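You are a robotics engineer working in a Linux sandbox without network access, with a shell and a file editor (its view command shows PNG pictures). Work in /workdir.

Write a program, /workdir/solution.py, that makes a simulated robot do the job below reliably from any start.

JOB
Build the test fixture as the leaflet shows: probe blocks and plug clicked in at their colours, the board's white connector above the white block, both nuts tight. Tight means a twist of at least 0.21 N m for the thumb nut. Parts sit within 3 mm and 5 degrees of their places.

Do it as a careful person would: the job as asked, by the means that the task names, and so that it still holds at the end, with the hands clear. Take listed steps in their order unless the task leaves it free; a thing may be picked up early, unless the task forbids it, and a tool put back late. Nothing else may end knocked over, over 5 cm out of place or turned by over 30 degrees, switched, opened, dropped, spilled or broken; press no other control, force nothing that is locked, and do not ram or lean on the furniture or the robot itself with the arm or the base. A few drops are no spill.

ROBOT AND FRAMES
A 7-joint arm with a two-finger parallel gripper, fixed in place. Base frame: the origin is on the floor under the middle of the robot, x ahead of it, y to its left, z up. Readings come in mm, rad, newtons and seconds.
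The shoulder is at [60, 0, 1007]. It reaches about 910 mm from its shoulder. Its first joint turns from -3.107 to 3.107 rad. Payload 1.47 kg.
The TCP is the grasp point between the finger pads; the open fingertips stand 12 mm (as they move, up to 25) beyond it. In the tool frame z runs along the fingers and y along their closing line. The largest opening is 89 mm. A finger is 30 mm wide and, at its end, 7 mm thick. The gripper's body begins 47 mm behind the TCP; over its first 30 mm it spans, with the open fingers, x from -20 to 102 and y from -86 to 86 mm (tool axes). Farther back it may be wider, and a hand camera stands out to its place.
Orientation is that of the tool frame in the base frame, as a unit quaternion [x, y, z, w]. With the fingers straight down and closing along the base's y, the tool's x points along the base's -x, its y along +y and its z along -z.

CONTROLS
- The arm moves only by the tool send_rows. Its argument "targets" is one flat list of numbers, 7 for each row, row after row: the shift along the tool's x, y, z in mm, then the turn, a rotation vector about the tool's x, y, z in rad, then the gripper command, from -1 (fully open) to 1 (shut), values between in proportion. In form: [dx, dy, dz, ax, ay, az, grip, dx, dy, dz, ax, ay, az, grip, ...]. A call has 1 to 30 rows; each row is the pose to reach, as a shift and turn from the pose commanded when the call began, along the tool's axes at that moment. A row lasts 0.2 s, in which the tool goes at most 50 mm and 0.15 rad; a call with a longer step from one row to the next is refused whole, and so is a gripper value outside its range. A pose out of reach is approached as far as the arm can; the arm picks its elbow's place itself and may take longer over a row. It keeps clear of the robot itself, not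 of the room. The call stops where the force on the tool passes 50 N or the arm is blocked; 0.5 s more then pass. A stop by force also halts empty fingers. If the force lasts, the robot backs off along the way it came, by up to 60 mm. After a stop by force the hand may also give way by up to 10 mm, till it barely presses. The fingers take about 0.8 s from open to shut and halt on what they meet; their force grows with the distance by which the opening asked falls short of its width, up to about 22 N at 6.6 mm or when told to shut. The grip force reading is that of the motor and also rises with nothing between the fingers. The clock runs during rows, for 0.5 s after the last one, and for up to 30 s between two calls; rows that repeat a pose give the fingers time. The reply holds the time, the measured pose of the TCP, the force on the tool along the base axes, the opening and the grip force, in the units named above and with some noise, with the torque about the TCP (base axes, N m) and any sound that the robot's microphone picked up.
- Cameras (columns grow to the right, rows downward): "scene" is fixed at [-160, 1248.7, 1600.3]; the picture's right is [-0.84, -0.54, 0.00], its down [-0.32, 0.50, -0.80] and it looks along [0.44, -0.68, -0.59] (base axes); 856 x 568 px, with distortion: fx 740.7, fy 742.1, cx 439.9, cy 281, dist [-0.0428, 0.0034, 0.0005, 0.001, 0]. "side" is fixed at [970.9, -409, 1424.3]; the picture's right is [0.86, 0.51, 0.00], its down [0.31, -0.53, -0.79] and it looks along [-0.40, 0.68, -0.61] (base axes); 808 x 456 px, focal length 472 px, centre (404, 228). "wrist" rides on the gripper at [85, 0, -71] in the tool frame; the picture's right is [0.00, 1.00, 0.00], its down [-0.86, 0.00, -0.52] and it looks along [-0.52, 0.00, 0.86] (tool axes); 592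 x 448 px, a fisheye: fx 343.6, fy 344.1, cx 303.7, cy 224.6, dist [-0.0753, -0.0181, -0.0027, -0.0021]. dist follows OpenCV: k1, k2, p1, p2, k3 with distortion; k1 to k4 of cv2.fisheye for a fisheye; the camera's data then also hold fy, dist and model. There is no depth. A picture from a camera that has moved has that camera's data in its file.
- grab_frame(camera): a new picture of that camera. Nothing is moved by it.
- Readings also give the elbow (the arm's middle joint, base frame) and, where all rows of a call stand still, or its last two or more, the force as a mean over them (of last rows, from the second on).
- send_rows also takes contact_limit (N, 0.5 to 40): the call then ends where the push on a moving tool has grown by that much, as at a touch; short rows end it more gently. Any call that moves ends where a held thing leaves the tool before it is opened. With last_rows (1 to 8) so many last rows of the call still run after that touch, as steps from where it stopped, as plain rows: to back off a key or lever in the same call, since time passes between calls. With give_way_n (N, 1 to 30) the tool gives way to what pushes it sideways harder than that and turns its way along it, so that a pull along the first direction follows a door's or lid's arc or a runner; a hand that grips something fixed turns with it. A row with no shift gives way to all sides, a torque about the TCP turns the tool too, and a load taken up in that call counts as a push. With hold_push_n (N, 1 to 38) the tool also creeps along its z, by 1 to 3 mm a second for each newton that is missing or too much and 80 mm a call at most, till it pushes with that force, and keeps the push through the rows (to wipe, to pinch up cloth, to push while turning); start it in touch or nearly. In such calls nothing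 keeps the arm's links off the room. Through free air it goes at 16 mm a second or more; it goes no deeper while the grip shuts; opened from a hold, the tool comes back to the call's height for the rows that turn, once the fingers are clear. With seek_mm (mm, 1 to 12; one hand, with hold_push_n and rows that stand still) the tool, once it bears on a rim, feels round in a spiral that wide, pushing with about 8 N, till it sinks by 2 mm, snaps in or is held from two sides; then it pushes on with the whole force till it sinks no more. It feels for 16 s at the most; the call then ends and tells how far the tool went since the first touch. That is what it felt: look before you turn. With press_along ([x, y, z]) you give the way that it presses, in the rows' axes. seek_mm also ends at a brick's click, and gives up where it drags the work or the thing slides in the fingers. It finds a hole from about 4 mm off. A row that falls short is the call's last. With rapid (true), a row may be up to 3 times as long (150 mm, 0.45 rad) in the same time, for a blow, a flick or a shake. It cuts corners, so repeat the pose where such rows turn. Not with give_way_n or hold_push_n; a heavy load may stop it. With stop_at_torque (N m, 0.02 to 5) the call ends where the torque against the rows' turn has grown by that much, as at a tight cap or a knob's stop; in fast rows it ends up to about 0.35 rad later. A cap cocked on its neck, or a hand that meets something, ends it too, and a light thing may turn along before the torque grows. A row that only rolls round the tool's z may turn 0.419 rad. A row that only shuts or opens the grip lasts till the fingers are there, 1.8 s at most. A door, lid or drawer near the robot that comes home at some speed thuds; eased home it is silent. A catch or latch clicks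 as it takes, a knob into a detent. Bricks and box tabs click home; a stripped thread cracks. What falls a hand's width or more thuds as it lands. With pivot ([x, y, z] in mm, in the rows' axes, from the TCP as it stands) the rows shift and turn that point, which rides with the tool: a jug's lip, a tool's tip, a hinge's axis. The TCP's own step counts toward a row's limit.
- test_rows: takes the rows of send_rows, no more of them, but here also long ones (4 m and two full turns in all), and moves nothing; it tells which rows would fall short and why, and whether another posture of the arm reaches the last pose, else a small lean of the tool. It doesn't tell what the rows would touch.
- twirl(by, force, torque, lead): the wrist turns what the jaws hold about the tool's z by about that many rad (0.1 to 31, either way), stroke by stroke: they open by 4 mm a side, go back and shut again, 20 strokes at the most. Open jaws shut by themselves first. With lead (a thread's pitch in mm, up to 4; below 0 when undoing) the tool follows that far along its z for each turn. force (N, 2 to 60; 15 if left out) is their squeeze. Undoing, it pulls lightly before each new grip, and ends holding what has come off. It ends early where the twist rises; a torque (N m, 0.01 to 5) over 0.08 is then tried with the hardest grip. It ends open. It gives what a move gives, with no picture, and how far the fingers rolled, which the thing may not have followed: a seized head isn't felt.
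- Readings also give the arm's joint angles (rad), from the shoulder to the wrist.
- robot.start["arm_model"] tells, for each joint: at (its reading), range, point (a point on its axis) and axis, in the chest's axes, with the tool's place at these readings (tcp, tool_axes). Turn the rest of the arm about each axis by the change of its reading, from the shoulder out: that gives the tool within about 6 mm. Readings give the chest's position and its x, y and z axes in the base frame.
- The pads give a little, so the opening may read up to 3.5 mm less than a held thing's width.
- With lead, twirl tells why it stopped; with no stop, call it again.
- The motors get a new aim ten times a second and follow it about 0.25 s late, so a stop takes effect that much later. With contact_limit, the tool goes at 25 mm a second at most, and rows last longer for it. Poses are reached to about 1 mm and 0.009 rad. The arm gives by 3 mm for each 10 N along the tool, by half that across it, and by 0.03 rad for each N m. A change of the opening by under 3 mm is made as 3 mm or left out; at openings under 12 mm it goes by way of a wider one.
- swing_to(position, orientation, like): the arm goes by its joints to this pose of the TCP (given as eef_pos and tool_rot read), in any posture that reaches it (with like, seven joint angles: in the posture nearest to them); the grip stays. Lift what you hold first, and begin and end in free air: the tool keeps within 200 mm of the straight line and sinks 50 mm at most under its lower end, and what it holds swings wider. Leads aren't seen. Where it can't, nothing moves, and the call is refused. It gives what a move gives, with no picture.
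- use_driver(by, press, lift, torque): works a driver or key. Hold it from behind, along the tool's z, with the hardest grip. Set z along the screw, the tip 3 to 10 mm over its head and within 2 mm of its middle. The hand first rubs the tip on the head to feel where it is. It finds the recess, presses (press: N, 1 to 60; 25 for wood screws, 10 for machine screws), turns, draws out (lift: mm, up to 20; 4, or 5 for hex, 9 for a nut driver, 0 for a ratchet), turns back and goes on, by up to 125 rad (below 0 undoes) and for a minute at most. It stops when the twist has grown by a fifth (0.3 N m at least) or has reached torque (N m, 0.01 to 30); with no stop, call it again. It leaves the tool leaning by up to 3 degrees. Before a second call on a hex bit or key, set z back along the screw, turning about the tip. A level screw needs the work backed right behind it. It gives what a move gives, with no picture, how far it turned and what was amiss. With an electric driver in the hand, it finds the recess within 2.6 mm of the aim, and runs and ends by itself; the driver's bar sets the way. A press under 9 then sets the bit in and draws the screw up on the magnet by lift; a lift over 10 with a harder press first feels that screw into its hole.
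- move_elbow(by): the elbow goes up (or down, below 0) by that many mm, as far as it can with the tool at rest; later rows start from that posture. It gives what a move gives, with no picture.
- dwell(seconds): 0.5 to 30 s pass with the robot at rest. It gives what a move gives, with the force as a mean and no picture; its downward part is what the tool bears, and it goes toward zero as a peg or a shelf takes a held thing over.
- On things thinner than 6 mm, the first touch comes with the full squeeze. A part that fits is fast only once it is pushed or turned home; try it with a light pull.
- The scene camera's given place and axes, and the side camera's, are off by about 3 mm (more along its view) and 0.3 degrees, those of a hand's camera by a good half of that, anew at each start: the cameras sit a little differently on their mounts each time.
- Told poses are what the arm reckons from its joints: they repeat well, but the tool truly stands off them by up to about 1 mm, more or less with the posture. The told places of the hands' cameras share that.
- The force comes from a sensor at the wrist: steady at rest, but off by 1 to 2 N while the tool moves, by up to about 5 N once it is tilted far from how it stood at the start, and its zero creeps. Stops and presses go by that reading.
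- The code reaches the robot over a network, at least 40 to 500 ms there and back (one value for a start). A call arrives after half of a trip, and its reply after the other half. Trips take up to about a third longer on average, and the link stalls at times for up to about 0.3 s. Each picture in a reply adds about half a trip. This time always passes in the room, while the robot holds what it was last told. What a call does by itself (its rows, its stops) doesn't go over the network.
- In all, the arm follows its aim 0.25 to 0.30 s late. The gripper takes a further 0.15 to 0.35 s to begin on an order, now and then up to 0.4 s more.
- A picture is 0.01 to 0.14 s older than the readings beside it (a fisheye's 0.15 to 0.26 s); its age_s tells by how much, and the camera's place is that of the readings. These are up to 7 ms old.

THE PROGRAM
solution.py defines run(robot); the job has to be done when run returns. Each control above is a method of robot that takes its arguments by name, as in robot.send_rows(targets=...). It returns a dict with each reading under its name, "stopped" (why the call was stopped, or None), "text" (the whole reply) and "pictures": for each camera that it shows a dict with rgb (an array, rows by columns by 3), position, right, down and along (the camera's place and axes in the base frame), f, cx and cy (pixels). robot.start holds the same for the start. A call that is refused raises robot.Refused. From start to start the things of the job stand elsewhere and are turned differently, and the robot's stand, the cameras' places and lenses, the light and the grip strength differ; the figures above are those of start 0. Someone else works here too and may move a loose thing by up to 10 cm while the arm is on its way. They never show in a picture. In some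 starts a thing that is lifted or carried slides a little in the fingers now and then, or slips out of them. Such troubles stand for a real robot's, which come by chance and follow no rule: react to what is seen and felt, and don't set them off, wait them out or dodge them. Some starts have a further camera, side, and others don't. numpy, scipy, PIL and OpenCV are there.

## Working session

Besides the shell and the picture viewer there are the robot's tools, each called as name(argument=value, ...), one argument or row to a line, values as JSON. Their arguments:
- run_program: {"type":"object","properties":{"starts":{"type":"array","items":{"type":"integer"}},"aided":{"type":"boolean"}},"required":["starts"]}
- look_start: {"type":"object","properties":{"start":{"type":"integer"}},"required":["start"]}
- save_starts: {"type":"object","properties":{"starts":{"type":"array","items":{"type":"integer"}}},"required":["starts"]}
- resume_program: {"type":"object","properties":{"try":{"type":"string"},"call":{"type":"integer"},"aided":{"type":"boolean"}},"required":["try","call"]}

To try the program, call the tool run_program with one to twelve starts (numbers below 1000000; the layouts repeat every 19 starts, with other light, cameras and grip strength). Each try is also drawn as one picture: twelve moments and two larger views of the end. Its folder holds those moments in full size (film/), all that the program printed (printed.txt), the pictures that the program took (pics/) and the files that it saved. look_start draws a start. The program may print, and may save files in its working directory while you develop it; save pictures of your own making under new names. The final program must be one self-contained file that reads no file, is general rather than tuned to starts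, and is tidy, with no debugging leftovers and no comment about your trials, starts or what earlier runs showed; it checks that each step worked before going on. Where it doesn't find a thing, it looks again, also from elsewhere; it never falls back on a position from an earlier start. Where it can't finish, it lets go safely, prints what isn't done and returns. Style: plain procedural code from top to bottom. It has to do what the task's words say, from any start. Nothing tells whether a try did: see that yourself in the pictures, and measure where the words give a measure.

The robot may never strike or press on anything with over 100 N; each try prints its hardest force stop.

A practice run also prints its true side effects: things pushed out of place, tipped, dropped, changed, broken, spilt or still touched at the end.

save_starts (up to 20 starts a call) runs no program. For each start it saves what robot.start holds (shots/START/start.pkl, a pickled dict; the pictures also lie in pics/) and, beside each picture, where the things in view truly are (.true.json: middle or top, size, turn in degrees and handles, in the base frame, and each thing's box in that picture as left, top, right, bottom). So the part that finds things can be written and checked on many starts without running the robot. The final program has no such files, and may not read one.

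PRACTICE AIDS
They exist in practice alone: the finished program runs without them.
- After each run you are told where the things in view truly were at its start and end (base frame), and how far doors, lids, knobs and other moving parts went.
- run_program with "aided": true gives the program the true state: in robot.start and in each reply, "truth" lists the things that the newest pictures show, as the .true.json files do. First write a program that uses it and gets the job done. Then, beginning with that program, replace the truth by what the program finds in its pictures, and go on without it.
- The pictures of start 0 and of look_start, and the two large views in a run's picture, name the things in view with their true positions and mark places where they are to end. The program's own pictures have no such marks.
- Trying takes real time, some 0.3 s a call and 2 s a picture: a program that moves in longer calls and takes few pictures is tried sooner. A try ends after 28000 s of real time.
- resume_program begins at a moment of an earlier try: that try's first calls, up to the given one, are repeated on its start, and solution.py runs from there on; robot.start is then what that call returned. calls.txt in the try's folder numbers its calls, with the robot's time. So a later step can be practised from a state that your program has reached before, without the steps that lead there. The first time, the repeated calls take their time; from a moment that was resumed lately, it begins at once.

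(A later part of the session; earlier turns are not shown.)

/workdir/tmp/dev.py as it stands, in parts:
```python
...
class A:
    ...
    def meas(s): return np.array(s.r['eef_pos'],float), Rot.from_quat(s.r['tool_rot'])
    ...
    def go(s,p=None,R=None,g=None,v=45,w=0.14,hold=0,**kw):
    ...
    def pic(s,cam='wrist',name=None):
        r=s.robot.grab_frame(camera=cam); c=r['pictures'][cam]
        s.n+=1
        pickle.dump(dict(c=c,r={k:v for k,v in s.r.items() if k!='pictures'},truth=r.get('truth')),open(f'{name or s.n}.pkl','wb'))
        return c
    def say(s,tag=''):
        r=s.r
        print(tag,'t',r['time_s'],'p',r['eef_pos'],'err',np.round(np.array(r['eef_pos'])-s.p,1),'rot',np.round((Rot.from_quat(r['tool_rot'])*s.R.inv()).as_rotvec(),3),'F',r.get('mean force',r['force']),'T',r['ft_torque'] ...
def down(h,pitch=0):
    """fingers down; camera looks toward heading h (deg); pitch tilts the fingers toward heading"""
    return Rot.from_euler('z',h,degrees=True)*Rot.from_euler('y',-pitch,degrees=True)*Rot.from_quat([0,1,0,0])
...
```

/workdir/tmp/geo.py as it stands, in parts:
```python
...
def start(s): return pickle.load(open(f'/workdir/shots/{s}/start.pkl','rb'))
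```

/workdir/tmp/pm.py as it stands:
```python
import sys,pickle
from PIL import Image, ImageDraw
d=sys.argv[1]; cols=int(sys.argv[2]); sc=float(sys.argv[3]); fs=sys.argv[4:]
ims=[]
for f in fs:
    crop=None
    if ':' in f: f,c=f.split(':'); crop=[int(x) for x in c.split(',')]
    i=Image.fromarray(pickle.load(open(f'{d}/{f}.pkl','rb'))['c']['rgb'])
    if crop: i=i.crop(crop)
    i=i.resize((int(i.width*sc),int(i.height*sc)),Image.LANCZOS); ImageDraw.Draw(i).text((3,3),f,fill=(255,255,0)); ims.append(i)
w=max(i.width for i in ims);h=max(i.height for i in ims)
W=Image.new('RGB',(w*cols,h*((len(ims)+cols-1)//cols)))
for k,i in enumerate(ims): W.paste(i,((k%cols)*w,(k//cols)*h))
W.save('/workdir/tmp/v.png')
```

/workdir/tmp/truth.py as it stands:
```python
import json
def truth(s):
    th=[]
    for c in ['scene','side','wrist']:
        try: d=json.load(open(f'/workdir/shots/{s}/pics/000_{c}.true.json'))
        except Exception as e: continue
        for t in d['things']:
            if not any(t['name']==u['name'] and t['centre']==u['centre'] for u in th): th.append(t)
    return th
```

```bash
cd /workdir; cat >> tmp/dev.py <<'E'

class Kin:
    def __init__(s,st):
        m=st['arm_model']; s.at=np.array(m['at']); s.lim=np.array(m['range']); s.pt=np.array(m['point'])+st['chest position']; s.ax=np.array(m['axis']); s.ax/=np.linalg.norm(s.ax,axis=1)[:,None]
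        s.tcp=np.array(m['tcp'])+st['chest position']; s.R0=Rot.from_matrix(np.array(m['tool_axes']).T).as_matrix()
    def fk(s,q):
        R=np.eye(3); t=np.zeros(3); P=[];Ax=[]
        for i in range(7):
            P.append(R@s.pt[i]+t); Ax.append(R@s.ax[i])
            Q=cv2.Rodrigues(s.ax[i]*(q[i]-s.at[i]))[0]
            t=t+R@(s.pt[i]-Q@s.pt[i]); R=R@Q
        p=R@s.tcp+t; Ax=np.array(Ax)
        return p,R@s.R0,np.vstack([np.cross(Ax,p-np.array(P)).T/300,Ax.T])
    def ik(s,p,R):
        R=R.as_matrix(); h=np.arctan2(p[1],p[0]-60); yaw=np.arctan2(R[1,1],R[0,1])-np.pi/2
        q=np.array([h,0.5,0,1.6,0,1.0,(h-yaw+np.pi+np.pi)%(2*np.pi)-np.pi])
        for it in range(60):
            p1,R1,J=s.fk(q); e=np.r_[(p-p1)/300,cv2.Rodrigues(R@R1.T)[0].ravel()]
            if np.abs(e).max()<1e-4: break
            J[:,2]*=0
            d=J.T@np.linalg.solve(J@J.T+1e-3*np.eye(6),e); q=q+d*min(1,0.4/np.abs(d).max())
            q[3]=max(q[3],0.45); q[6]=(q[6]+np.pi)%(2*np.pi)-np.pi
        return q,np.abs(e).max()
E
python3 -c "
import sys; sys.path.insert(0,'tmp')
from truth import *
from dev import *
for s in [0,19,38,57,1,20,5,24,8,27]:
    st=start(s); w=st['pictures']['wrist']; R=Rot.from_quat(st['tool_rot'])
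    print(s,st['eef_pos'],list(st['pictures']),[ (t['centre'],t['yaw']) for t in truth(s)][:4], R.inv().apply(w['position']-st['eef_pos']).round(1),R.inv().apply(w['along']).round(3),w['f'],w['cx'],w['cy'],w['rgb'].shape)
K=Kin(start(0))
print(K.fk(np.array([0,0,0,0,0,0,0]))[:2])
for p in [[500,0,760],[780,0,760],[275,0,760],[300,0,900],[700,0,950]]: print(p,K.ik(np.array(p),down(0)),K.ik(np.array(p),down(90)))
"
cat > solution.py <<'E'
import sys; sys.path.insert(0,'/workdir/tmp')
from dev import *
def run(robot):
    a=A(robot); K=Kin(robot.start)
    def swing(p,R):
        q,e=K.ik(np.array(p,float),R)
        try: a.r=robot.swing_to(position=[float(x) for x in p],orientation=[float(x) for x in R.as_quat()],like=[float(x) for x in q])
        except robot.Refused as ex: print('refused',ex); return
        a.p=np.array(p,float);a.R=R; print('like',q.round(2),round(e,4)); a.say('swing')
    swing([620,150,950],down(100)); print(a.r['text'])
    a.go(hold=2); a.say('hold')
    a.go([620,60,950]); a.say('row')
    a.go([620,-100,950],down(170)); a.say('row')
    a.go([700,-150,850]); a.say('row')
    a.go([740,-200,800]); a.say('row')
    a.go([740,-200,900]); a.say('row')
    swing([620,180,900],down(120))
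    for g in [-1,-0.5,0,0.3,0.6,1]:
        a.go([620,180,780],g=g,hold=5); a.say('pre'); a.pic(name='open%d'%a.r['width'])
        a.go([620,180,740],v=2,contact_limit=3); a.say('touch')
        a.r=robot.dwell(seconds=0.5); a.say('dw')
        a.go([620,180,780])
    a.pic('scene',name='sc'); a.pic('side',name='si')
    swing([300,250,900],down(0))
    a.go([260,150,800]); a.say('row')
    a.go([230,130,800]); a.say('row')
    a.go(R=down(120)); a.say('row')
E
```

```text
0 [462.9, -9.9, 1021.5] ['scene', 'wrist', 'side'] [([585.0, 359.0, 805.0], -3.0), ([754.0, 79.0, 756.0], -45.0), ([800.0, 178.0, 764.0], -45.0), ([436.0, 699.0, 757.0], -136.0)] [ 86.    0.4 -70.1] [-0.517  0.001  0.856] 343.6 303.7 224.6 (448, 592, 3)
19 [430.2, 316.4, 1041.8] ['scene', 'wrist', 'side'] [([585.0, 359.0, 805.0], -3.0), ([754.0, 78.0, 756.0], -45.0), ([800.0, 177.0, 764.0], -45.0), ([436.0, 699.0, 757.0], -137.0)] [ 84.3   0.5 -69.7] [-0.516 -0.     0.856] 343.6 303.7 224.6 (448, 592, 3)
38 [453.2, 23.3, 1038.9] ['scene', 'wrist', 'side'] [([585.0, 359.0, 805.0], -3.0), ([754.0, 79.0, 756.0], -45.0), ([800.0, 178.0, 764.0], -45.0), ([436.0, 699.0, 757.0], -136.0)] [ 84.1   0.6 -70.1] [-0.516  0.     0.856] 343.6 303.7 224.6 (448, 592, 3)
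57 [362.6, 288.3, 1083.3] ['scene', 'wrist', 'side'] [([585.0, 359.0, 805.0], -3.0), ([754.0, 79.0, 756.0], -45.0), ([800.0, 178.0, 764.0], -45.0), ([436.0, 699.0, 757.0], -136.0)] [ 85.5   0.8 -70.2] [-0.515 -0.002  0.857] 343.6 303.7 224.6 (448, 592, 3)
1 [419.5, 234.3, 1065.7] ['scene', 'wrist', 'side'] [([549.0, 269.0, 805.0], -136.0), ([682.0, -107.0, 744.0], -35.0), ([800.0, 36.0, 764.0], -45.0), ([450.0, 589.0, 757.0], -58.0)] [ 85.8   0.4 -70. ] [-0.517  0.     0.856] 343.6 303.7 224.6 (448, 592, 3)
20 [383.3, -38.8, 1091.7] ['scene', 'wrist', 'side'] [([549.0, 269.0, 805.0], -136.0), ([682.0, -107.0, 744.0], -35.0), ([800.0, 36.0, 764.0], -45.0), ([450.0, 589.0, 757.0], -58.0)] [ 85.5   1.  -70.1] [-0.517 -0.     0.856] 343.6 303.7 224.6 (448, 592, 3)
5 [449.6, -234.2, 1088.9] ['scene', 'wrist', 'side'] [([506.0, -100.0, 805.0], -90.0), ([451.0, -390.0, 756.0], -90.0), ([541.0, -390.0, 764.0], -90.0), ([712.0, 236.0, 757.0], 0.0)] [ 84.8   0.9 -69.9] [-0.516 -0.002  0.857] 343.6 303.7 224.6 (448, 592, 3)
24 [418.0, -198.4, 1057.8] ['scene', 'wrist', 'side'] [([506.0, -100.0, 805.0], -90.0), ([451.0, -390.0, 756.0], -90.0), ([541.0, -390.0, 764.0], -90.0), ([712.0, 236.0, 757.0], 0.0)] [ 85.7   0.7 -70. ] [-0.517  0.     0.856] 343.6 303.7 224.6 (448, 592, 3)
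8 [391.4, -13.4, 1054.8] ['scene', 'wrist', 'side'] [([456.0, -135.0, 805.0], 124.0), ([406.0, -440.0, 752.0], -93.0), ([541.0, -440.0, 764.0], -90.0), ([590.0, 174.0, 757.0], -111.0)] [ 86.   -0.5 -69.9] [-0.516  0.001  0.856] 343.6 303.7 224.6 (448, 592, 3)
27 [451.3, -28.7, 995.5] ['scene', 'wrist', 'side'] [([456.0, -135.0, 805.0], 124.0), ([406.0, -440.0, 752.0], -93.0), ([541.0, -440.0, 764.0], -90.0), ([590.0, 174.0, 757.0], -111.0)] [ 84.6   1.1 -70. ] [-0.517 -0.001  0.856] 343.6 303.7 224.6 (448, 592, 3)
(array([-4.12064359e+01, -1.64903754e-01,  1.88915322e+03]), array([[-9.99999989e-01, -4.10745034e-05, -1.40330163e-04],
       [ 4.10642484e-05, -9.99999996e-01,  7.30799062e-05],
       [-1.40333165e-04,  7.30741429e-05,  9.99999987e-01]]))
[500, 0, 760] (array([ 5.59535905e-04,  2.91607744e-01,  0.00000000e+00,  2.35990322e+00,
       -4.13970424e-04,  4.90218858e-01, -3.14075893e+00]), np.float64(1.9587882085640255e-06)) (array([ 5.14753133e-04,  2.91441571e-01,  0.00000000e+00,  2.36016653e+00,
       -4.14372030e-04,  4.90122285e-01,  1.57158564e+00]), np.float64(1.9562532639838535e-06))
[780, 0, 760] (array([ 4.24341136e-04,  1.26267386e+00,  0.00000000e+00,  6.42006608e-01,
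       -7.51706364e-05,  1.23703898e+00, -3.14119914e+00]), np.float64(1.5576306935448277e-05)) (array([ 3.97015285e-04,  1.26170786e+00,  0.00000000e+00,  6.43789262e-01,
       -7.54941353e-05,  1.23622339e+00,  1.57116262e+00]), np.float64(1.4955743739240763e-05))
[275, 0, 760] (array([ 9.14580143e-04, -3.62857177e-01,  0.00000000e+00,  3.14167373e+00,
       -6.46995338e-04,  3.62895212e-01, -3.14012742e+00]), np.float64(9.313558374609935e-05)) (array([ 8.23013462e-04, -3.63192284e-01,  0.00000000e+00,  3.14191363e+00,
       -6.47468060e-04,  3.62990925e-01,  1.57217047e+00]), np.float64(9.381267187203928e-05))
[300, 0, 900] (array([ 9.77169157e-04, -7.91024388e-01,  0.00000000e+00,  2.88355819e+00,
       -2.30934946e-04,  1.04919733e+00, -3.14046593e+00]), np.float64(2.719073812613715e-06)) (array([ 8.95310670e-04, -7.91391787e-01,  0.00000000e+00,  2.88373771e+00,
       -2.31049696e-04,  1.04938576e+00,  1.57184125e+00]), np.float64(2.7329922494345737e-06))
[700, 0, 950] (array([ 4.70270497e-04,  6.22097447e-01,  0.00000000e+00,  1.22167193e+00,
       -1.26813409e-04,  1.29795065e+00, -3.14114102e+00]), np.float64(1.4506041303169089e-05)) (array([ 4.39510290e-04,  6.21777286e-01,  0.00000000e+00,  1.22218671e+00,
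       -1.27009571e-04,  1.29775664e+00,  1.57121728e+00]), np.float64(1.4430342248109203e-05))
```

run_program(
  starts=[0],
)

```text
start 0: the program ran to its end; ended at 73 s after 44 calls; force stops 0; side effects: none; picture: runs/006_start0/film.png
truly, at the start (base frame, mm): fixture base middle [585.0, 359.0, 805.0], turned -3.0 degrees; brown carrier plate middle [754.0, 79.0, 756.0], turned -45.0 degrees; sample board middle [800.0, 178.0, 764.0], turned -45.0 degrees; clear pressure plate middle [436.0, 699.0, 757.0], turned -136.0 degrees; short brass spacer middle [423.0, 554.0, 751.0], turned 25.0 degrees; long black spacer middle [235.0, 506.0, 760.0], turned 98.0 degrees; locating pin middle [369.0, 433.0, 752.0], turned -165.0 degrees; short brass spacer middle [153.0, 478.0, 751.0], turned 83.0 degrees; long black spacer middle [385.0, 233.0, 760.0], turned -157.0 degrees; locating pin middle [303.0, 312.0, 752.0], turned -114.0 degrees; red probe block middle [279.0, 437.0, 759.0], turned -142.0 degrees; yellow probe block middle [416.0, 263.0, 759.0], turned -144.0 degrees; blue probe block middle [243.0, 670.0, 759.0], turned -94.0 degrees; white probe block middle [320.0, 366.0, 759.0], turned 4.0 degrees; orange coding plug middle [546.0, 116.0, 753.0], turned 38.0 degrees; thumb nut middle [668.0, -34.0, 748.0], turned -138.0 degrees
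truly, at the end (base frame, mm): fixture base middle [585.0, 359.0, 805.0], turned -3.0 degrees; brown carrier plate middle [754.0, 79.0, 756.0], turned -45.0 degrees; sample board middle [800.0, 178.0, 764.0], turned -45.0 degrees; clear pressure plate middle [436.0, 699.0, 757.0], turned -136.0 degrees; short brass spacer middle [423.0, 554.0, 751.0], turned 25.0 degrees; long black spacer middle [235.0, 506.0, 760.0], turned 98.0 degrees; locating pin middle [369.0, 433.0, 752.0], turned -165.0 degrees; short brass spacer middle [153.0, 478.0, 751.0], turned 83.0 degrees; long black spacer middle [385.0, 233.0, 760.0], turned -157.0 degrees; locating pin middle [303.0, 312.0, 752.0], turned -114.0 degrees; red probe block middle [279.0, 437.0, 759.0], turned -142.0 degrees; yellow probe block middle [416.0, 263.0, 759.0], turned -144.0 degrees; blue probe block middle [243.0, 670.0, 759.0], turned -94.0 degrees; white probe block middle [320.0, 366.0, 759.0], turned 4.0 degrees; orange coding plug middle [546.0, 116.0, 753.0], turned 38.0 degrees; thumb nut middle [668.0, -34.0, 748.0], turned -138.0 degrees
620.0, 180.2, 779.9] err [ 0.   0.2 -0.1] rot [ 0.001 -0.003  0.003] F [0.24, -0.14, -0.02] T [0.03, 0.06, 0.0] w 18.1 0.1 q [0.319, 0.628, -0.01, 1.726, 0.012, 0.787, 1.349] 
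STOP stopped in row 9: the force on the tool changed by as much as was asked; the commanded pose now lies on the row's line, as far along as the tool got
touch t 52.9 p [620.0, 180.2, 765.2] err [0. 0. 0.] rot [0. 0. 0.] F [0.1, -0.1, 0.7] T [-0.01, 0.05, -0.01] w 18.1 0.7 q [0.321, 0.656, -0.012, 1.726, 0.012, 0.759, 1.349] stopped in row 9: the force on the tool changed by as much as was asked; the commanded pose now lies on the row's line, as far along as the tool got
dw t 54.1 p [620.0, 180.3, 765.2] err [0.  0.1 0. ] rot [ 0.001 -0.003 -0.   ] F [0.15, -0.11, 0.34] T [-0.01, 0.04, -0.01] w 18.1 0.0 q [0.321, 0.656, -0.01, 1.728, 0.014, 0.757, 1.347] 
pre t 57.2 p [619.6, 180.1, 780.2] err [-0.4  0.1  0.2] rot [ 0.001 -0.003 -0.   ] F [0.16, -0.02, 0.12] T [-0.01, 0.02, 0.0] w 0.0 17.9 q [0.321, 0.627, -0.012, 1.728, 0.014, 0.787, 1.347] 
STOP stopped in row 10: the force on the tool changed by as much as was asked; the commanded pose now lies on the row's line, as far along as the tool got
touch t 60.0 p [620.0, 180.5, 764.5] err [0. 0. 0.] rot [0. 0. 0.] F [0.6, 0.0, 0.2] T [0.0, 0.09, 0.0] w 0.0 18.1 q [0.323, 0.656, -0.014, 1.728, 0.014, 0.756, 1.347] stopped in row 10: the force on the tool changed by as much as was asked; the commanded pose now lies on the row's line, as far along as the tool got
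dw t 61.1 p [620.1, 180.5, 764.5] err [0.1 0.  0. ] rot [-0.    -0.     0.003] F [0.08, -0.09, 0.44] T [-0.02, 0.05, 0.0] w 0.0 17.9 q [0.323, 0.656, -0.012, 1.728, 0.016, 0.756, 1.347] 
like [ 0.81 -0.33  0.    2.58 -0.    0.89 -2.34] 0.0
swing t 67.4 p [300.7, 249.7, 899.9] err [ 0.7 -0.3 -0.1] rot [ 0.    -0.002 -0.002] F [0.4, 0.0, 0.2] T [0.0, 0.06, 0.0] w 0.0 18.2 q [0.84, -0.328, -0.033, 2.576, -0.016, 0.892, -2.323] 
row t 68.8 p [259.7, 149.3, 800.1] err [-0.3 -0.7  0.1] rot [ 0.002  0.    -0.004] F [0.2, 0.0, 0.2] T [0.0, 0.04, -0.01] w 0.0 17.8 q [0.717, -0.435, -0.098, 3.011, -0.077, 0.564, -2.445] 
row t 69.7 p [230.2, 129.1, 799.9] err [ 0.2 -0.9 -0.1] rot [ 0.    -0.004 -0.004] F [0.2, -0.2, 0.2] T [0.02, 0.04, 0.0] w 0.0 17.6 q [0.707, -0.628, -0.087, 3.129, -0.089, 0.639, -2.431] 
row t 72.8 p [230.0, 131.4, 800.4] err [0.  1.4 0.4] rot [ 0.001 -0.003 -0.558] F [0.4, 0.1, 0.2] T [-0.02, 0.06, 0.0] w 0.0 17.7 q [1.787, -2.023, -1.414, 2.983, -1.492, 2.044, -3.067]
```

```bash
cd /workdir; cut -c1-230 runs/006_start0/printed.txt | grep -v STOP | grep -v '^touch' | head -42; python3 tmp/pm.py runs/006_start0 3 1 $(cd runs/006_start0; ls open*.pkl | sed s/.pkl//)
```

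```text
like [ 0.26  0.38  0.    1.59 -0.    1.17  1.66] 0.0
swing t 3.2 p [619.7, 149.8, 949.8] err [-0.3 -0.2 -0.2] rot [ 0.001  0.002 -0.   ] F [0.0, 0.0, -0.1] T [0.0, -0.01, 0.0] w 88.8 0.1 q [0.267, 0.384, -0.007, 1.587, 0.005, 1.173, 1.655] 
time_s: 3.2
eef_pos: [619.7, 149.8, 949.8]
tool_rot: [0.766, -0.643, -0.001, 0.0]
force: [0.0, 0.0, -0.1]
ft_torque: [0.0, -0.01, 0.0]
width: 88.8
gripper_force: 0.1
joint angles: [0.267, 0.384, -0.007, 1.587, 0.005, 1.173, 1.655]
elbow: [213.1, 41.1, 1258.9]
chest position: [0.0, -0.2, 1006.9]
chest axes: [[1.0, 0.0, -0.0001], [0.0, 1.0, 0.0], [0.0001, 0.0, 1.0]]
hold t 4.4 p [619.6, 149.7, 949.5] err [-0.4 -0.3 -0.5] rot [ 0.001  0.004 -0.   ] F [-0.04, -0.11, -0.1] T [0.01, -0.02, 0.0] w 88.8 0.1 q [0.267, 0.384, -0.009, 1.587, 0.005, 1.173, 1.655] 
row t 6.2 p [620.0, 60.5, 949.9] err [ 0.   0.5 -0.1] rot [ 0.001  0.004 -0.   ] F [-0.1, 0.0, 0.1] T [-0.01, -0.01, -0.01] w 88.8 0.1 q [0.157, 0.328, -0.059, 1.667, 0.023, 1.15, 1.489] 
row t 8.8 p [619.9, -99.5, 949.6] err [-0.1  0.5 -0.4] rot [0.004 0.004 0.004] F [-0.1, 0.0, -0.1] T [-0.01, -0.02, -0.01] w 88.8 0.1 q [-0.171, 0.347, -0.005, 1.641, 0.005, 1.157, -0.009] 
row t 11.1 p [700.6, -150.2, 851.1] err [ 0.6 -0.2  1.1] rot [0.002 0.002 0.002] F [0.0, 0.0, -0.1] T [-0.01, 0.0, 0.0] w 88.8 0.1 q [-0.218, 0.77, -0.017, 1.264, 0.016, 1.112, -0.066] 
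row t 12.2 p [740.8, -199.2, 801.7] err [0.8 0.8 1.7] rot [0.004 0.004 0.002] F [0.2, -0.3, 0.4] T [0.03, 0.03, 0.0] w 88.8 0.0 q [-0.278, 1.108, -0.021, 0.806, 0.023, 1.23, -0.12] 
row t 14.1 p [740.2, -199.8, 900.6] err [0.2 0.2 0.6] rot [0.002 0.002 0.002] F [0.0, -0.2, 0.0] T [0.02, 0.0, 0.0] w 88.8 0.0 q [-0.281, 1.154, -0.021, 0.44, 0.021, 1.55, -0.117] 
like [ 0.31  0.45  0.    1.63 -0.    1.06  1.36] 0.0
swing t 17.4 p [620.3, 179.3, 900.0] err [ 0.3 -0.7  0. ] rot [-0.002 -0.003 -0.   ] F [0.1, 0.1, -0.2] T [-0.02, 0.01, 0.0] w 88.8 0.0 q [0.344, 0.452, -0.04, 1.634, 0.017, 1.054, 1.346] 
pre t 19.6 p [619.8, 180.0, 780.2] err [-0.2  0.   0.2] rot [-0.    -0.004  0.002] F [0.33, -0.02, -0.1] T [0.03, 0.04, 0.0] w 88.8 0.0 q [0.316, 0.625, -0.005, 1.73, 0.0, 0.782, 1.36] 
dw t 24.7 p [620.0, 179.8, 752.5] err [0. 0. 0.] rot [0. 0. 0.] F [0.03, -0.01, 0.56] T [-0.03, 0.04, 0.0] w 88.8 0.0 q [0.318, 0.679, -0.007, 1.73, 0.002, 0.73, 1.358] 
pre t 28.0 p [620.6, 179.8, 779.8] err [ 0.6 -0.2 -0.2] rot [ 0.008  0.002 -0.002] F [0.12, -0.14, 0.03] T [0.03, 0.02, 0.0] w 66.7 0.0 q [0.312, 0.628, -0.003, 1.726, 0.01, 0.785, 1.349] 
dw t 32.5 p [620.8, 180.2, 759.7] err [0.  0.1 0.1] rot [0. 0. 0.] F [-0.25, -0.31, 0.83] T [-0.02, 0.05, -0.01] w 67.2 0.3 q [0.314, 0.668, -0.005, 1.724, 0.01, 0.747, 1.349] 
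pre t 35.9 p [620.0, 179.6, 780.2] err [ 0.  -0.4  0.2] rot [-0.003 -0.001  0.003] F [0.15, 0.04, 0.14] T [0.01, 0.0, -0.01] w 44.0 0.0 q [0.316, 0.627, -0.007, 1.726, 0.009, 0.787, 1.349] 
dw t 40.0 p [620.2, 179.8, 763.8] err [0. 0. 0.] rot [-0.     0.    -0.003] F [-0.05, -0.05, 0.63] T [-0.03, 0.06, 0.0] w 44.0 0.1 q [0.318, 0.66, -0.009, 1.726, 0.01, 0.756, 1.349] 
pre t 43.3 p [619.6, 179.7, 780.0] err [-0.4 -0.3  0. ] rot [ 0.001 -0.003 -0.   ] F [0.17, 0.02, 0.12] T [0.0, 0.03, 0.0] w 30.8 0.0 q [0.318, 0.627, -0.009, 1.728, 0.01, 0.785, 1.349] 
dw t 47.1 p [619.5, 180.1, 765.0] err [0.  0.1 0. ] rot [ 0.001 -0.003  0.003] F [0.13, -0.04, 0.49] T [0.0, 0.05, 0.0] w 30.8 0.5 q [0.319, 0.654, -0.009, 1.73, 0.012, 0.756, 1.349] 
pre t 50.2 p [620.0, 180.2, 779.9] err [ 0.   0.2 -0.1] rot [ 0.001 -0.003  0.003] F [0.24, -0.14, -0.02] T [0.03, 0.06, 0.0] w 18.1 0.1 q [0.319, 0.628, -0.01, 1.726, 0.012, 0.787, 1.349] 
dw t 54.1 p [620.0, 180.3, 765.2] err [0.  0.1 0. ] rot [ 0.001 -0.003 -0.   ] F [0.15, -0.11, 0.34] T [-0.01, 0.04, -0.01] w 18.1 0.0 q [0.321, 0.656, -0.01, 1.728, 0.014, 0.757, 1.347] 
pre t 57.2 p [619.6, 180.1, 780.2] err [-0.4  0.1  0.2] rot [ 0.001 -0.003 -0.   ] F [0.16, -0.02, 0.12] T [-0.01, 0.02, 0.0] w 0.0 17.9 q [0.321, 0.627, -0.012, 1.728, 0.014, 0.787, 1.347] 
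dw t 61.1 p [620.1, 180.5, 764.5] err [0.1 0.  0. ] rot [-0.    -0.     0.003] F [0.08, -0.09, 0.44] T [-0.02, 0.05, 0.0] w 0.0 17.9 q [0.323, 0.656, -0.012, 1.728, 0.016, 0.756, 1.347] 
like [ 0.81 -0.33  0.    2.58 -0.    0.89 -2.34] 0.0
swing t 67.4 p [300.7, 249.7, 899.9] err [ 0.7 -0.3 -0.1] rot [ 0.    -0.002 -0.002] F [0.4, 0.0, 0.2] T [0.0, 0.06, 0.0] w 0.0 18.2 q [0.84, -0.328, -0.033, 2.576, -0.016, 0.892, -2.323] 
row t 68.8 p [259.7, 149.3, 800.1] err [-0.3 -0.7  0.1] rot [ 0.002  0.    -0.004] F [0.2, 0.0, 0.2] T [0.0, 0.04, -0.01] w 0.0 17.8 q [0.717, -0.435, -0.098, 3.011, -0.077, 0.564, -2.445] 
row t 69.7 p [230.2, 129.1, 799.9] err [ 0.2 -0.9 -0.1] rot [ 0.    -0.004 -0.004] F [0.2, -0.2, 0.2] T [0.02, 0.04, 0.0] w 0.0 17.6 q [0.707, -0.628, -0.087, 3.129, -0.089, 0.639, -2.431] 
row t 72.8 p [230.0, 131.4, 800.4] err [0.  1.4 0.4] rot [ 0.001 -0.003 -0.558] F [0.4, 0.1, 0.2] T [-0.02, 0.06, 0.0] w 0.0 17.7 q [1.787, -2.023, -1.414, 2.983, -1.492, 2.044, -3.067] 
```

View /workdir/tmp/v.png

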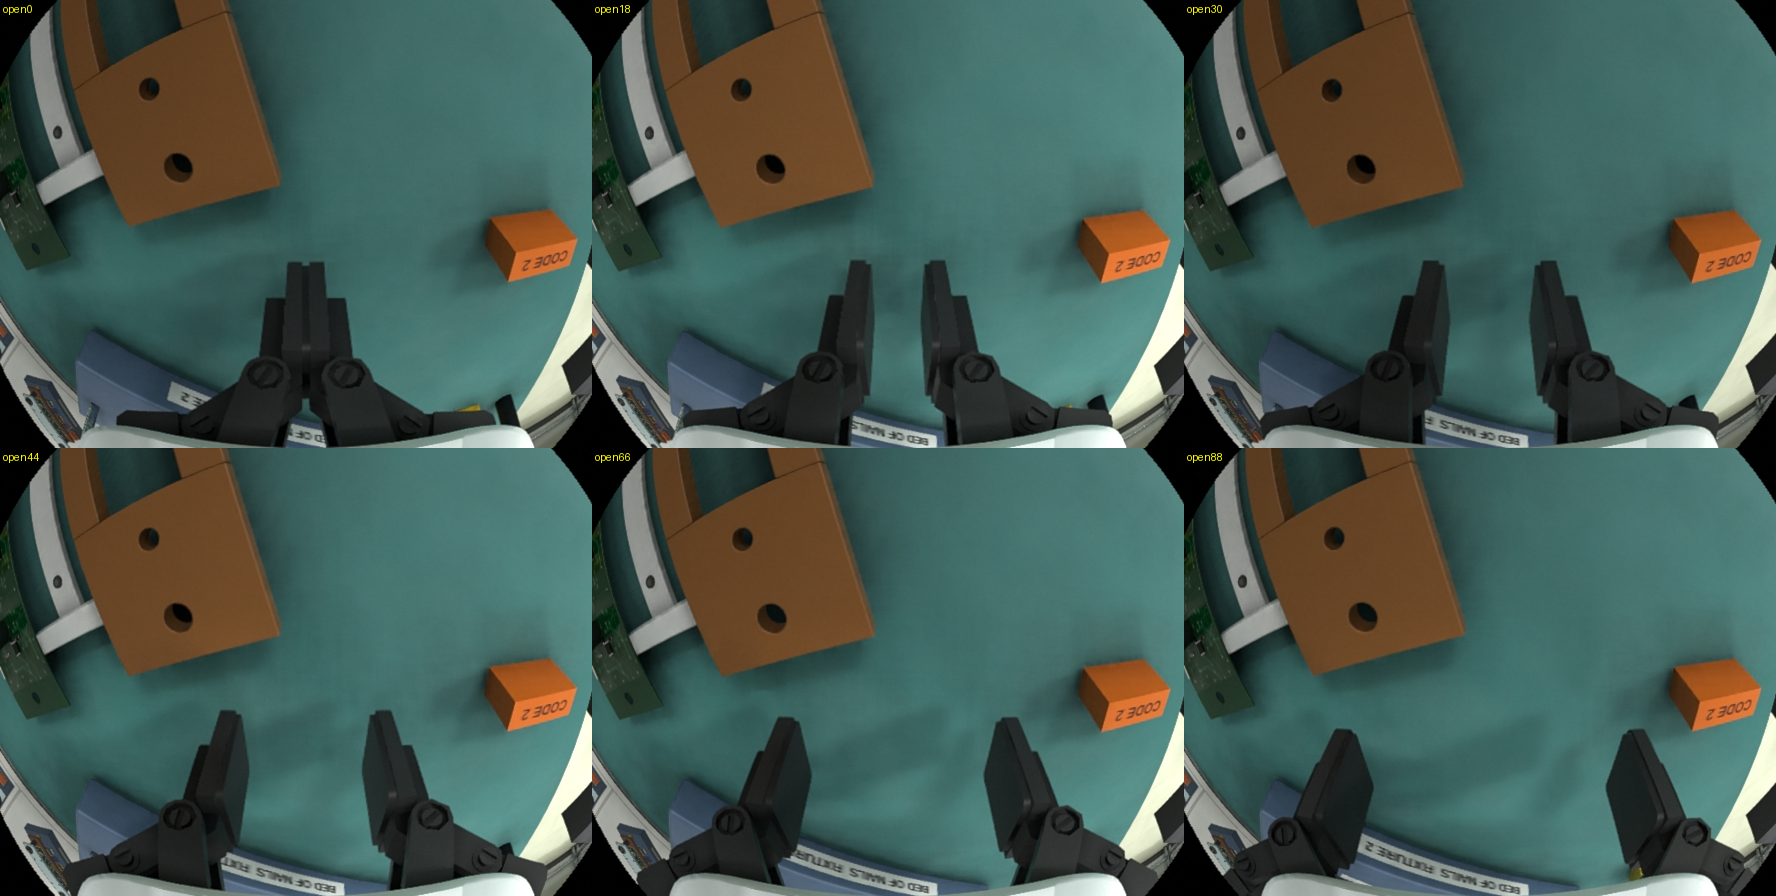

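```bash
cd /workdir; python3 -c "
import sys,glob; sys.path.insert(0,'tmp')
from dev import *
for f in sorted(glob.glob('runs/004_start0/*.pkl'))[:9]+sorted(glob.glob('runs/006_start0/open*.pkl')):
    d=pickle.load(open(f,'rb')); w=d['c']; st=d['r']; R=Rot.from_quat(st['tool_rot'])
    print(f[-14:],R.inv().apply(w['position']-st['eef_pos']).round(1),R.inv().apply(w['along']).round(4),R.inv().apply(w['right']).round(4),w['age_s'])
for s in range(19):
    w=start(s)['pictures']['wrist']; print(w['f'],w['fy'],w['cx'],w['cy'],w['dist'],start(s)['pictures']['scene']['f'],start(s)['pictures']['side']['f'],start(s)['pictures']['side']['position']) if s<5 else 0
"
cat > solution.py <<'E'
import sys; sys.path.insert(0,'/workdir/tmp')
from dev import *
def run(robot):
    a=A(robot); K=Kin(robot.start)
    T={t['name']:t for t in robot.start['truth']}
    def swing(p,R):
        q,e=K.ik(np.array(p,float),R)
        try: a.r=robot.swing_to(position=[float(x) for x in p],orientation=[float(x) for x in R.as_quat()],like=[float(x) for x in q])
        except robot.Refused as ex: print('refused',ex); return False
        a.p=np.array(p,float);a.R=R; a.r=robot.dwell(seconds=0.5); return True
    b=T['fixture base']; c=b['centre']; h=np.degrees(np.arctan2(c[1],c[0]-60))
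    k=0
    for z in (900,960):
        for y in ((30,90,150,210,270,330) if z==900 else (315,225,135,45)):
            if swing([c[0],c[1],z],down(h+y)): a.pic(name='cal%d'%k); k+=1
    for y,pt in ((180,-28),(90,-28),(180,15),(270,-28)):
        if swing([c[0],c[1],930],down(h+y,pt)): a.pic(name='cal%d'%k); k+=1
    a.go(g=1,hold=5); a.pic(name='shut'); a.go(g=-1,hold=5)
    swing([c[0],c[1],950],down(h+180))
    # fine positioning
    for i in range(2):
        goal=a.p+[3,-7,-30]; G=Rot.from_rotvec([0,0,0.05])*a.R
        a.go(goal,G)
        for j in range(4):
            w=a.pic(name='fine'); p,R=a.meas(); print(j,(p-goal).round(1),(R*G.inv()).as_rotvec().round(3), (w['position']-goal-G.apply([85,0,-70])).round(1), (np.cross(G.apply([0,1,0]),w['right'])).round(4))
            a.go(a.p+goal-p,G*R.inv()*a.R)
E
```

```text
0/base_obl.pkl [ 85.   1. -70.] [-0.5176 -0.0015  0.8555] [-0.0011  1.      0.0012] 0.234
/base_plug.pkl [ 85.    0.7 -69.9] [-5.183e-01 -2.000e-04  8.552e-01] [-4.e-04  1.e+00 -1.e-04] 0.214
/base_sock.pkl [ 84.7   1.3 -70.4] [-0.5176 -0.0014  0.8557] [-2.e-03  1.e+00  5.e-04] 0.22
0/base_top.pkl [ 85.    0.8 -70.3] [-5.168e-01  5.000e-04  8.561e-01] [-6.e-04  1.e+00 -1.e-03] 0.226
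/base_top2.pkl [ 85.1   0.6 -70.2] [-0.5177  0.0012  0.8556] [-0.0016  1.     -0.0024] 0.239
art0/black.pkl [ 85.4   0.7 -70.2] [-5.174e-01  5.000e-04  8.557e-01] [ 2.e-04  1.e+00 -4.e-04] 0.238
art0/board.pkl [ 85.5   0.7 -70.1] [-0.5182  0.0013  0.8554] [ 8.e-04  1.e+00 -1.e-03] 0.227
art0/brass.pkl [ 85.5   0.9 -70.1] [-5.172e-01 -3.000e-04  8.558e-01] [-1.2e-03  1.0e+00 -4.0e-04] 0.213
t0/carrier.pkl [ 85.4   0.6 -70.1] [-0.5189  0.0011  0.8548] [ 4.0e-04  1.0e+00 -1.1e-03] 0.238
art0/open0.pkl [ 84.3   0.8 -70.2] [-0.5183 -0.002   0.8552] [-0.002   0.9999  0.0012] 0.232
rt0/open18.pkl [ 84.4   0.8 -70. ] [-0.5184 -0.0017  0.8552] [-1.9e-03  1.0e+00  8.0e-04] 0.22
rt0/open30.pkl [ 84.2   0.7 -70.2] [-0.5186 -0.0012  0.855 ] [-1.6e-03  1.0e+00  4.0e-04] 0.231
rt0/open44.pkl [ 84.3   0.8 -70.3] [-0.5186 -0.0011  0.855 ] [-1.6e-03  1.0e+00  3.0e-04] 0.228
rt0/open66.pkl [ 84.4   0.4 -70.1] [-5.172e-01  4.000e-04  8.559e-01] [ 6.e-04  1.e+00 -1.e-04] 0.221
rt0/open88.pkl [ 84.4   0.6 -70.2] [-5.160e-01 -4.000e-04  8.565e-01] [-7.e-04  1.e+00  1.e-04] 0.239
343.6 344.1 303.7 224.6 [-0.0753 -0.0181 -0.0027 -0.0021] 740.7 472.1 [ 970.9 -409.  1424.3]
343.6 344.1 303.7 224.6 [-0.0753 -0.0181 -0.0027 -0.0021] 619.0 591.2 [ 842.6 -782.5 1815.4]
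343.6 344.1 303.7 224.6 [-0.0753 -0.0181 -0.0027 -0.0021] 596.4 501.2 [ 617.5 -328.3 1588.4]
343.6 344.1 303.7 224.6 [-0.0753 -0.0181 -0.0027 -0.0021] 692.1 493.8 [ -33.8 -979.3 1392.9]
343.6 344.1 303.7 224.6 [-0.0753 -0.0181 -0.0027 -0.0021] 611.3 505.3 [-190.2  556.  1439.9]
```

run_program(
  starts=[0,5,11],
  aided=true,
)

```text
start 0: the program ran to its end; ended at 74 s after 65 calls; force stops 0; side effects: none; picture: runs/007_start0/film.png
truly, at the start (base frame, mm): fixture base middle [585.0, 359.0, 805.0], turned -3.0 degrees; brown carrier plate middle [754.0, 79.0, 756.0], turned -45.0 degrees; sample board middle [800.0, 178.0, 764.0], turned -45.0 degrees; clear pressure plate middle [436.0, 699.0, 757.0], turned -136.0 degrees; short brass spacer middle [423.0, 554.0, 751.0], turned 25.0 degrees; long black spacer middle [235.0, 506.0, 760.0], turned 98.0 degrees; locating pin middle [369.0, 433.0, 752.0], turned -165.0 degrees; short brass spacer middle [153.0, 478.0, 751.0], turned 83.0 degrees; long black spacer middle [385.0, 233.0, 760.0], turned -157.0 degrees; locating pin middle [303.0, 312.0, 752.0], turned -114.0 degrees; red probe block middle [279.0, 437.0, 759.0], turned -142.0 degrees; yellow probe block middle [416.0, 263.0, 759.0], turned -144.0 degrees; blue probe block middle [243.0, 670.0, 759.0], turned -94.0 degrees; white probe block middle [320.0, 366.0, 759.0], turned 4.0 degrees; orange coding plug middle [546.0, 116.0, 753.0], turned 38.0 degrees; thumb nut middle [668.0, -34.0, 748.0], turned -138.0 degrees
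truly, at the end (base frame, mm): fixture base middle [585.0, 359.0, 805.0], turned -3.0 degrees; brown carrier plate middle [754.0, 79.0, 756.0], turned -45.0 degrees; sample board middle [800.0, 178.0, 764.0], turned -45.0 degrees; clear pressure plate middle [436.0, 699.0, 757.0], turned -136.0 degrees; short brass spacer middle [423.0, 554.0, 751.0], turned 25.0 degrees; long black spacer middle [235.0, 506.0, 760.0], turned 98.0 degrees; locating pin middle [369.0, 433.0, 752.0], turned -165.0 degrees; short brass spacer middle [153.0, 478.0, 751.0], turned 83.0 degrees; long black spacer middle [385.0, 233.0, 760.0], turned -157.0 degrees; locating pin middle [303.0, 312.0, 752.0], turned -114.0 degrees; red probe block middle [279.0, 437.0, 759.0], turned -142.0 degrees; yellow probe block middle [416.0, 263.0, 759.0], turned -144.0 degrees; blue probe block middle [243.0, 670.0, 759.0], turned -94.0 degrees; white probe block middle [320.0, 366.0, 759.0], turned 4.0 degrees; orange coding plug middle [546.0, 116.0, 753.0], turned 38.0 degrees; thumb nut middle [668.0, -34.0, 748.0], turned -138.0 degrees
0 [-0.3 -0.5 -0.5] [ 0.002  0.001 -0.002] [-0.8 -0.6 -0.2] [ 0.0012  0.0009 -0.0024]
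1 [0.9 0.4 1. ] [ 0.002  0.001 -0.002] [-0.1  0.1  1.4] [ 0.0014  0.0011 -0.0025]
2 [-0.8  0.  -0.7] [-0.004 -0.006  0.006] [-2.1  1.  -0.6] [-0.0057 -0.0044  0.0059]
3 [-0.1 -0.1 -0.5] [-0.002  0.006 -0.002] [ 0.1  0.1 -0.5] [ 0.0018  0.0013 -0.0026]
0 [-0.  -0.3 -1.2] [-0.001  0.002 -0.005] [-0.6 -0.4 -0.1] [ 0.0003  0.0003 -0.0055]
1 [-0.6 -0.1  1.1] [0.002 0.001 0.003] [-1.4  0.3  2. ] [0.0002 0.0002 0.0033]
2 [0.6 0.7 0.2] [0.002 0.001 0.003] [-0.7  1.   0.2] [0.0001 0.0001 0.003 ]
3 [-0.4 -0.1  0.1] [0.002 0.001 0.003] [-1.7  0.5  0.5] [0.0002 0.0002 0.0033]

start 5: the program ran to its end; ended at 67 s after 65 calls; force stops 0; side effects: none; picture: runs/007_start5/film.png
truly, at the start (base frame, mm): fixture base middle [506.0, -100.0, 805.0], turned -90.0 degrees; brown carrier plate middle [451.0, -390.0, 756.0], turned -90.0 degrees; sample board middle [541.0, -390.0, 764.0], turned -90.0 degrees; clear pressure plate middle [712.0, 236.0, 757.0], turned 0.0 degrees; short brass spacer middle [519.0, 178.0, 748.0], turned -84.0 degrees; long black spacer middle [288.0, -48.0, 760.0], turned -64.0 degrees; locating pin middle [339.0, 235.0, 752.0], turned 73.0 degrees; short brass spacer middle [314.0, -109.0, 751.0], turned -11.0 degrees; long black spacer middle [377.0, -114.0, 760.0], turned 107.0 degrees; locating pin middle [604.0, -145.0, 752.0], turned -123.0 degrees; red probe block middle [541.0, 250.0, 759.0], turned 21.0 degrees; yellow probe block middle [421.0, 100.0, 759.0], turned 163.0 degrees; blue probe block middle [403.0, 303.0, 759.0], turned 95.0 degrees; white probe block middle [294.0, 173.0, 759.0], turned -46.0 degrees; orange coding plug middle [297.0, -316.0, 753.0], turned -36.0 degrees; thumb nut middle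 [324.0, -230.0, 748.0], turned -2.0 degrees
truly, at the end (base frame, mm): fixture base middle [506.0, -100.0, 805.0], turned -90.0 degrees; brown carrier plate middle [451.0, -390.0, 756.0], turned -90.0 degrees; sample board middle [541.0, -390.0, 764.0], turned -90.0 degrees; clear pressure plate middle [712.0, 236.0, 757.0], turned 0.0 degrees; short brass spacer middle [519.0, 178.0, 748.0], turned -84.0 degrees; long black spacer middle [288.0, -48.0, 760.0], turned -64.0 degrees; locating pin middle [339.0, 235.0, 752.0], turned 73.0 degrees; short brass spacer middle [314.0, -109.0, 751.0], turned -11.0 degrees; long black spacer middle [377.0, -114.0, 760.0], turned 107.0 degrees; locating pin middle [604.0, -145.0, 752.0], turned -123.0 degrees; red probe block middle [541.0, 250.0, 759.0], turned 21.0 degrees; yellow probe block middle [421.0, 100.0, 759.0], turned 163.0 degrees; blue probe block middle [403.0, 303.0, 759.0], turned 95.0 degrees; white probe block middle [294.0, 173.0, 759.0], turned -46.0 degrees; orange coding plug middle [297.0, -316.0, 753.0], turned -36.0 degrees; thumb nut middle [324.0, -230.0, 748.0], turned -2.0 degrees
0 [ 0.8  0.1 -0.2] [-0.002  0.004 -0.002] [ 0.8  1.2 -0.9] [-0.0041  0.0007 -0.0044]
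1 [-1.  -0.3 -0.1] [ 0.004 -0.002 -0.002] [-0.6  0.   0.1] [ 0.0025 -0.0004 -0.0047]
2 [0.2 0.7 0. ] [-0.002  0.004  0.006] [ 0.7  2.3 -0.2] [-0.0043  0.0007  0.0041]
3 [-0.3 -0.7 -0.2] [-0.001 -0.008 -0.004] [-0.3  0.   0.8] [-0.0025  0.0004 -0.0047]
0 [0.1 0.3 0.5] [-0.002  0.004  0.004] [ 0.3  1.5 -0.1] [-0.0038  0.0005  0.001 ]
1 [-0.3  0.  -0.8] [ 0.004 -0.004 -0.008] [-0.5  0.3 -0.3] [ 0.0023 -0.0003 -0.0084]
2 [ 0.5 -0.3  0.4] [-0.002  0.002  0.002] [1.  1.  0.3] [-0.0043  0.0005  0.0003]
3 [-0.3  0.3  0.3] [-0.004  0.002  0.002] [0.3 1.6 0.2] [-0.0045  0.0005  0.0004]

start 11: the program ran to its end; ended at 73 s after 65 calls; force stops 0; side effects: none; picture: runs/007_start11/film.png
truly, at the start (base frame, mm): fixture base middle [498.0, 190.0, 805.0], turned 36.0 degrees; brown carrier plate middle [681.0, 41.0, 752.0], turned -55.0 degrees; sample board middle [800.0, 107.0, 764.0], turned -45.0 degrees; clear pressure plate middle [463.0, 499.0, 757.0], turned 147.0 degrees; short brass spacer middle [205.0, 469.0, 751.0], turned -108.0 degrees; long black spacer middle [216.0, 561.0, 760.0], turned -139.0 degrees; locating pin middle [231.0, 595.0, 752.0], turned 133.0 degrees; short brass spacer middle [280.0, 649.0, 751.0], turned -23.0 degrees; long black spacer middle [507.0, 575.0, 760.0], turned 47.0 degrees; locating pin middle [345.0, 365.0, 752.0], turned -160.0 degrees; red probe block middle [232.0, 379.0, 759.0], turned -87.0 degrees; yellow probe block middle [460.0, 335.0, 759.0], turned -37.0 degrees; blue probe block middle [311.0, 420.0, 759.0], turned 78.0 degrees; white probe block middle [373.0, 306.0, 759.0], turned -165.0 degrees; orange coding plug middle [565.0, 11.0, 753.0], turned -151.0 degrees; thumb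 nut middle [602.0, -59.0, 748.0], turned 147.0 degrees
truly, at the end (base frame, mm): fixture base middle [498.0, 190.0, 805.0], turned 36.0 degrees; brown carrier plate middle [681.0, 41.0, 752.0], turned -55.0 degrees; sample board middle [800.0, 107.0, 764.0], turned -45.0 degrees; clear pressure plate middle [463.0, 499.0, 757.0], turned 147.0 degrees; short brass spacer middle [205.0, 469.0, 751.0], turned -108.0 degrees; long black spacer middle [216.0, 561.0, 760.0], turned -139.0 degrees; locating pin middle [231.0, 595.0, 752.0], turned 133.0 degrees; short brass spacer middle [280.0, 649.0, 751.0], turned -23.0 degrees; long black spacer middle [507.0, 575.0, 760.0], turned 47.0 degrees; locating pin middle [345.0, 365.0, 752.0], turned -160.0 degrees; red probe block middle [232.0, 379.0, 759.0], turned -87.0 degrees; yellow probe block middle [460.0, 335.0, 759.0], turned -37.0 degrees; blue probe block middle [311.0, 420.0, 759.0], turned 78.0 degrees; white probe block middle [373.0, 306.0, 759.0], turned -165.0 degrees; orange coding plug middle [565.0, 11.0, 753.0], turned -151.0 degrees; thumb nut middle [602.0, -59.0, 748.0], turned 147.0 degrees
0 [ 0.4 -0.7  0.7] [-0.    -0.     0.001] [1.2 0.3 0.3] [0.0012 0.0006 0.0003]
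1 [-0.3  1.  -1. ] [-0.    -0.     0.001] [ 0.6  1.4 -1. ] [0.001  0.0005 0.0012]
2 [-0.4 -0.3 -0.1] [-0.    -0.    -0.001] [ 0.5  0.3 -0.1] [0.0013 0.0006 0.0006]
3 [ 0.8 -0.1  0.3] [-0.    -0.    -0.001] [1.4 0.5 0.4] [0.0009 0.0004 0.0008]
0 [ 0.1 -0.2  0.6] [-0.003  0.003  0.001] [ 1.   0.3 -0.1] [0.0015 0.0008 0.001 ]
1 [-0.   0.4 -0.6] [ 0.006 -0.007  0.001] [0.5 0.9 0.4] [0.0024 0.0014 0.0004]
2 [-0.2 -0.6  0.1] [-0.001  0.004 -0.001] [ 0.9 -0.3 -0. ] [ 0.001   0.0006 -0.0006]
3 [-0.2  0.4  0.1] [-0.001  0.004 -0.001] [ 0.9  1.1 -0.1] [ 0.001   0.0006 -0.0003]
```

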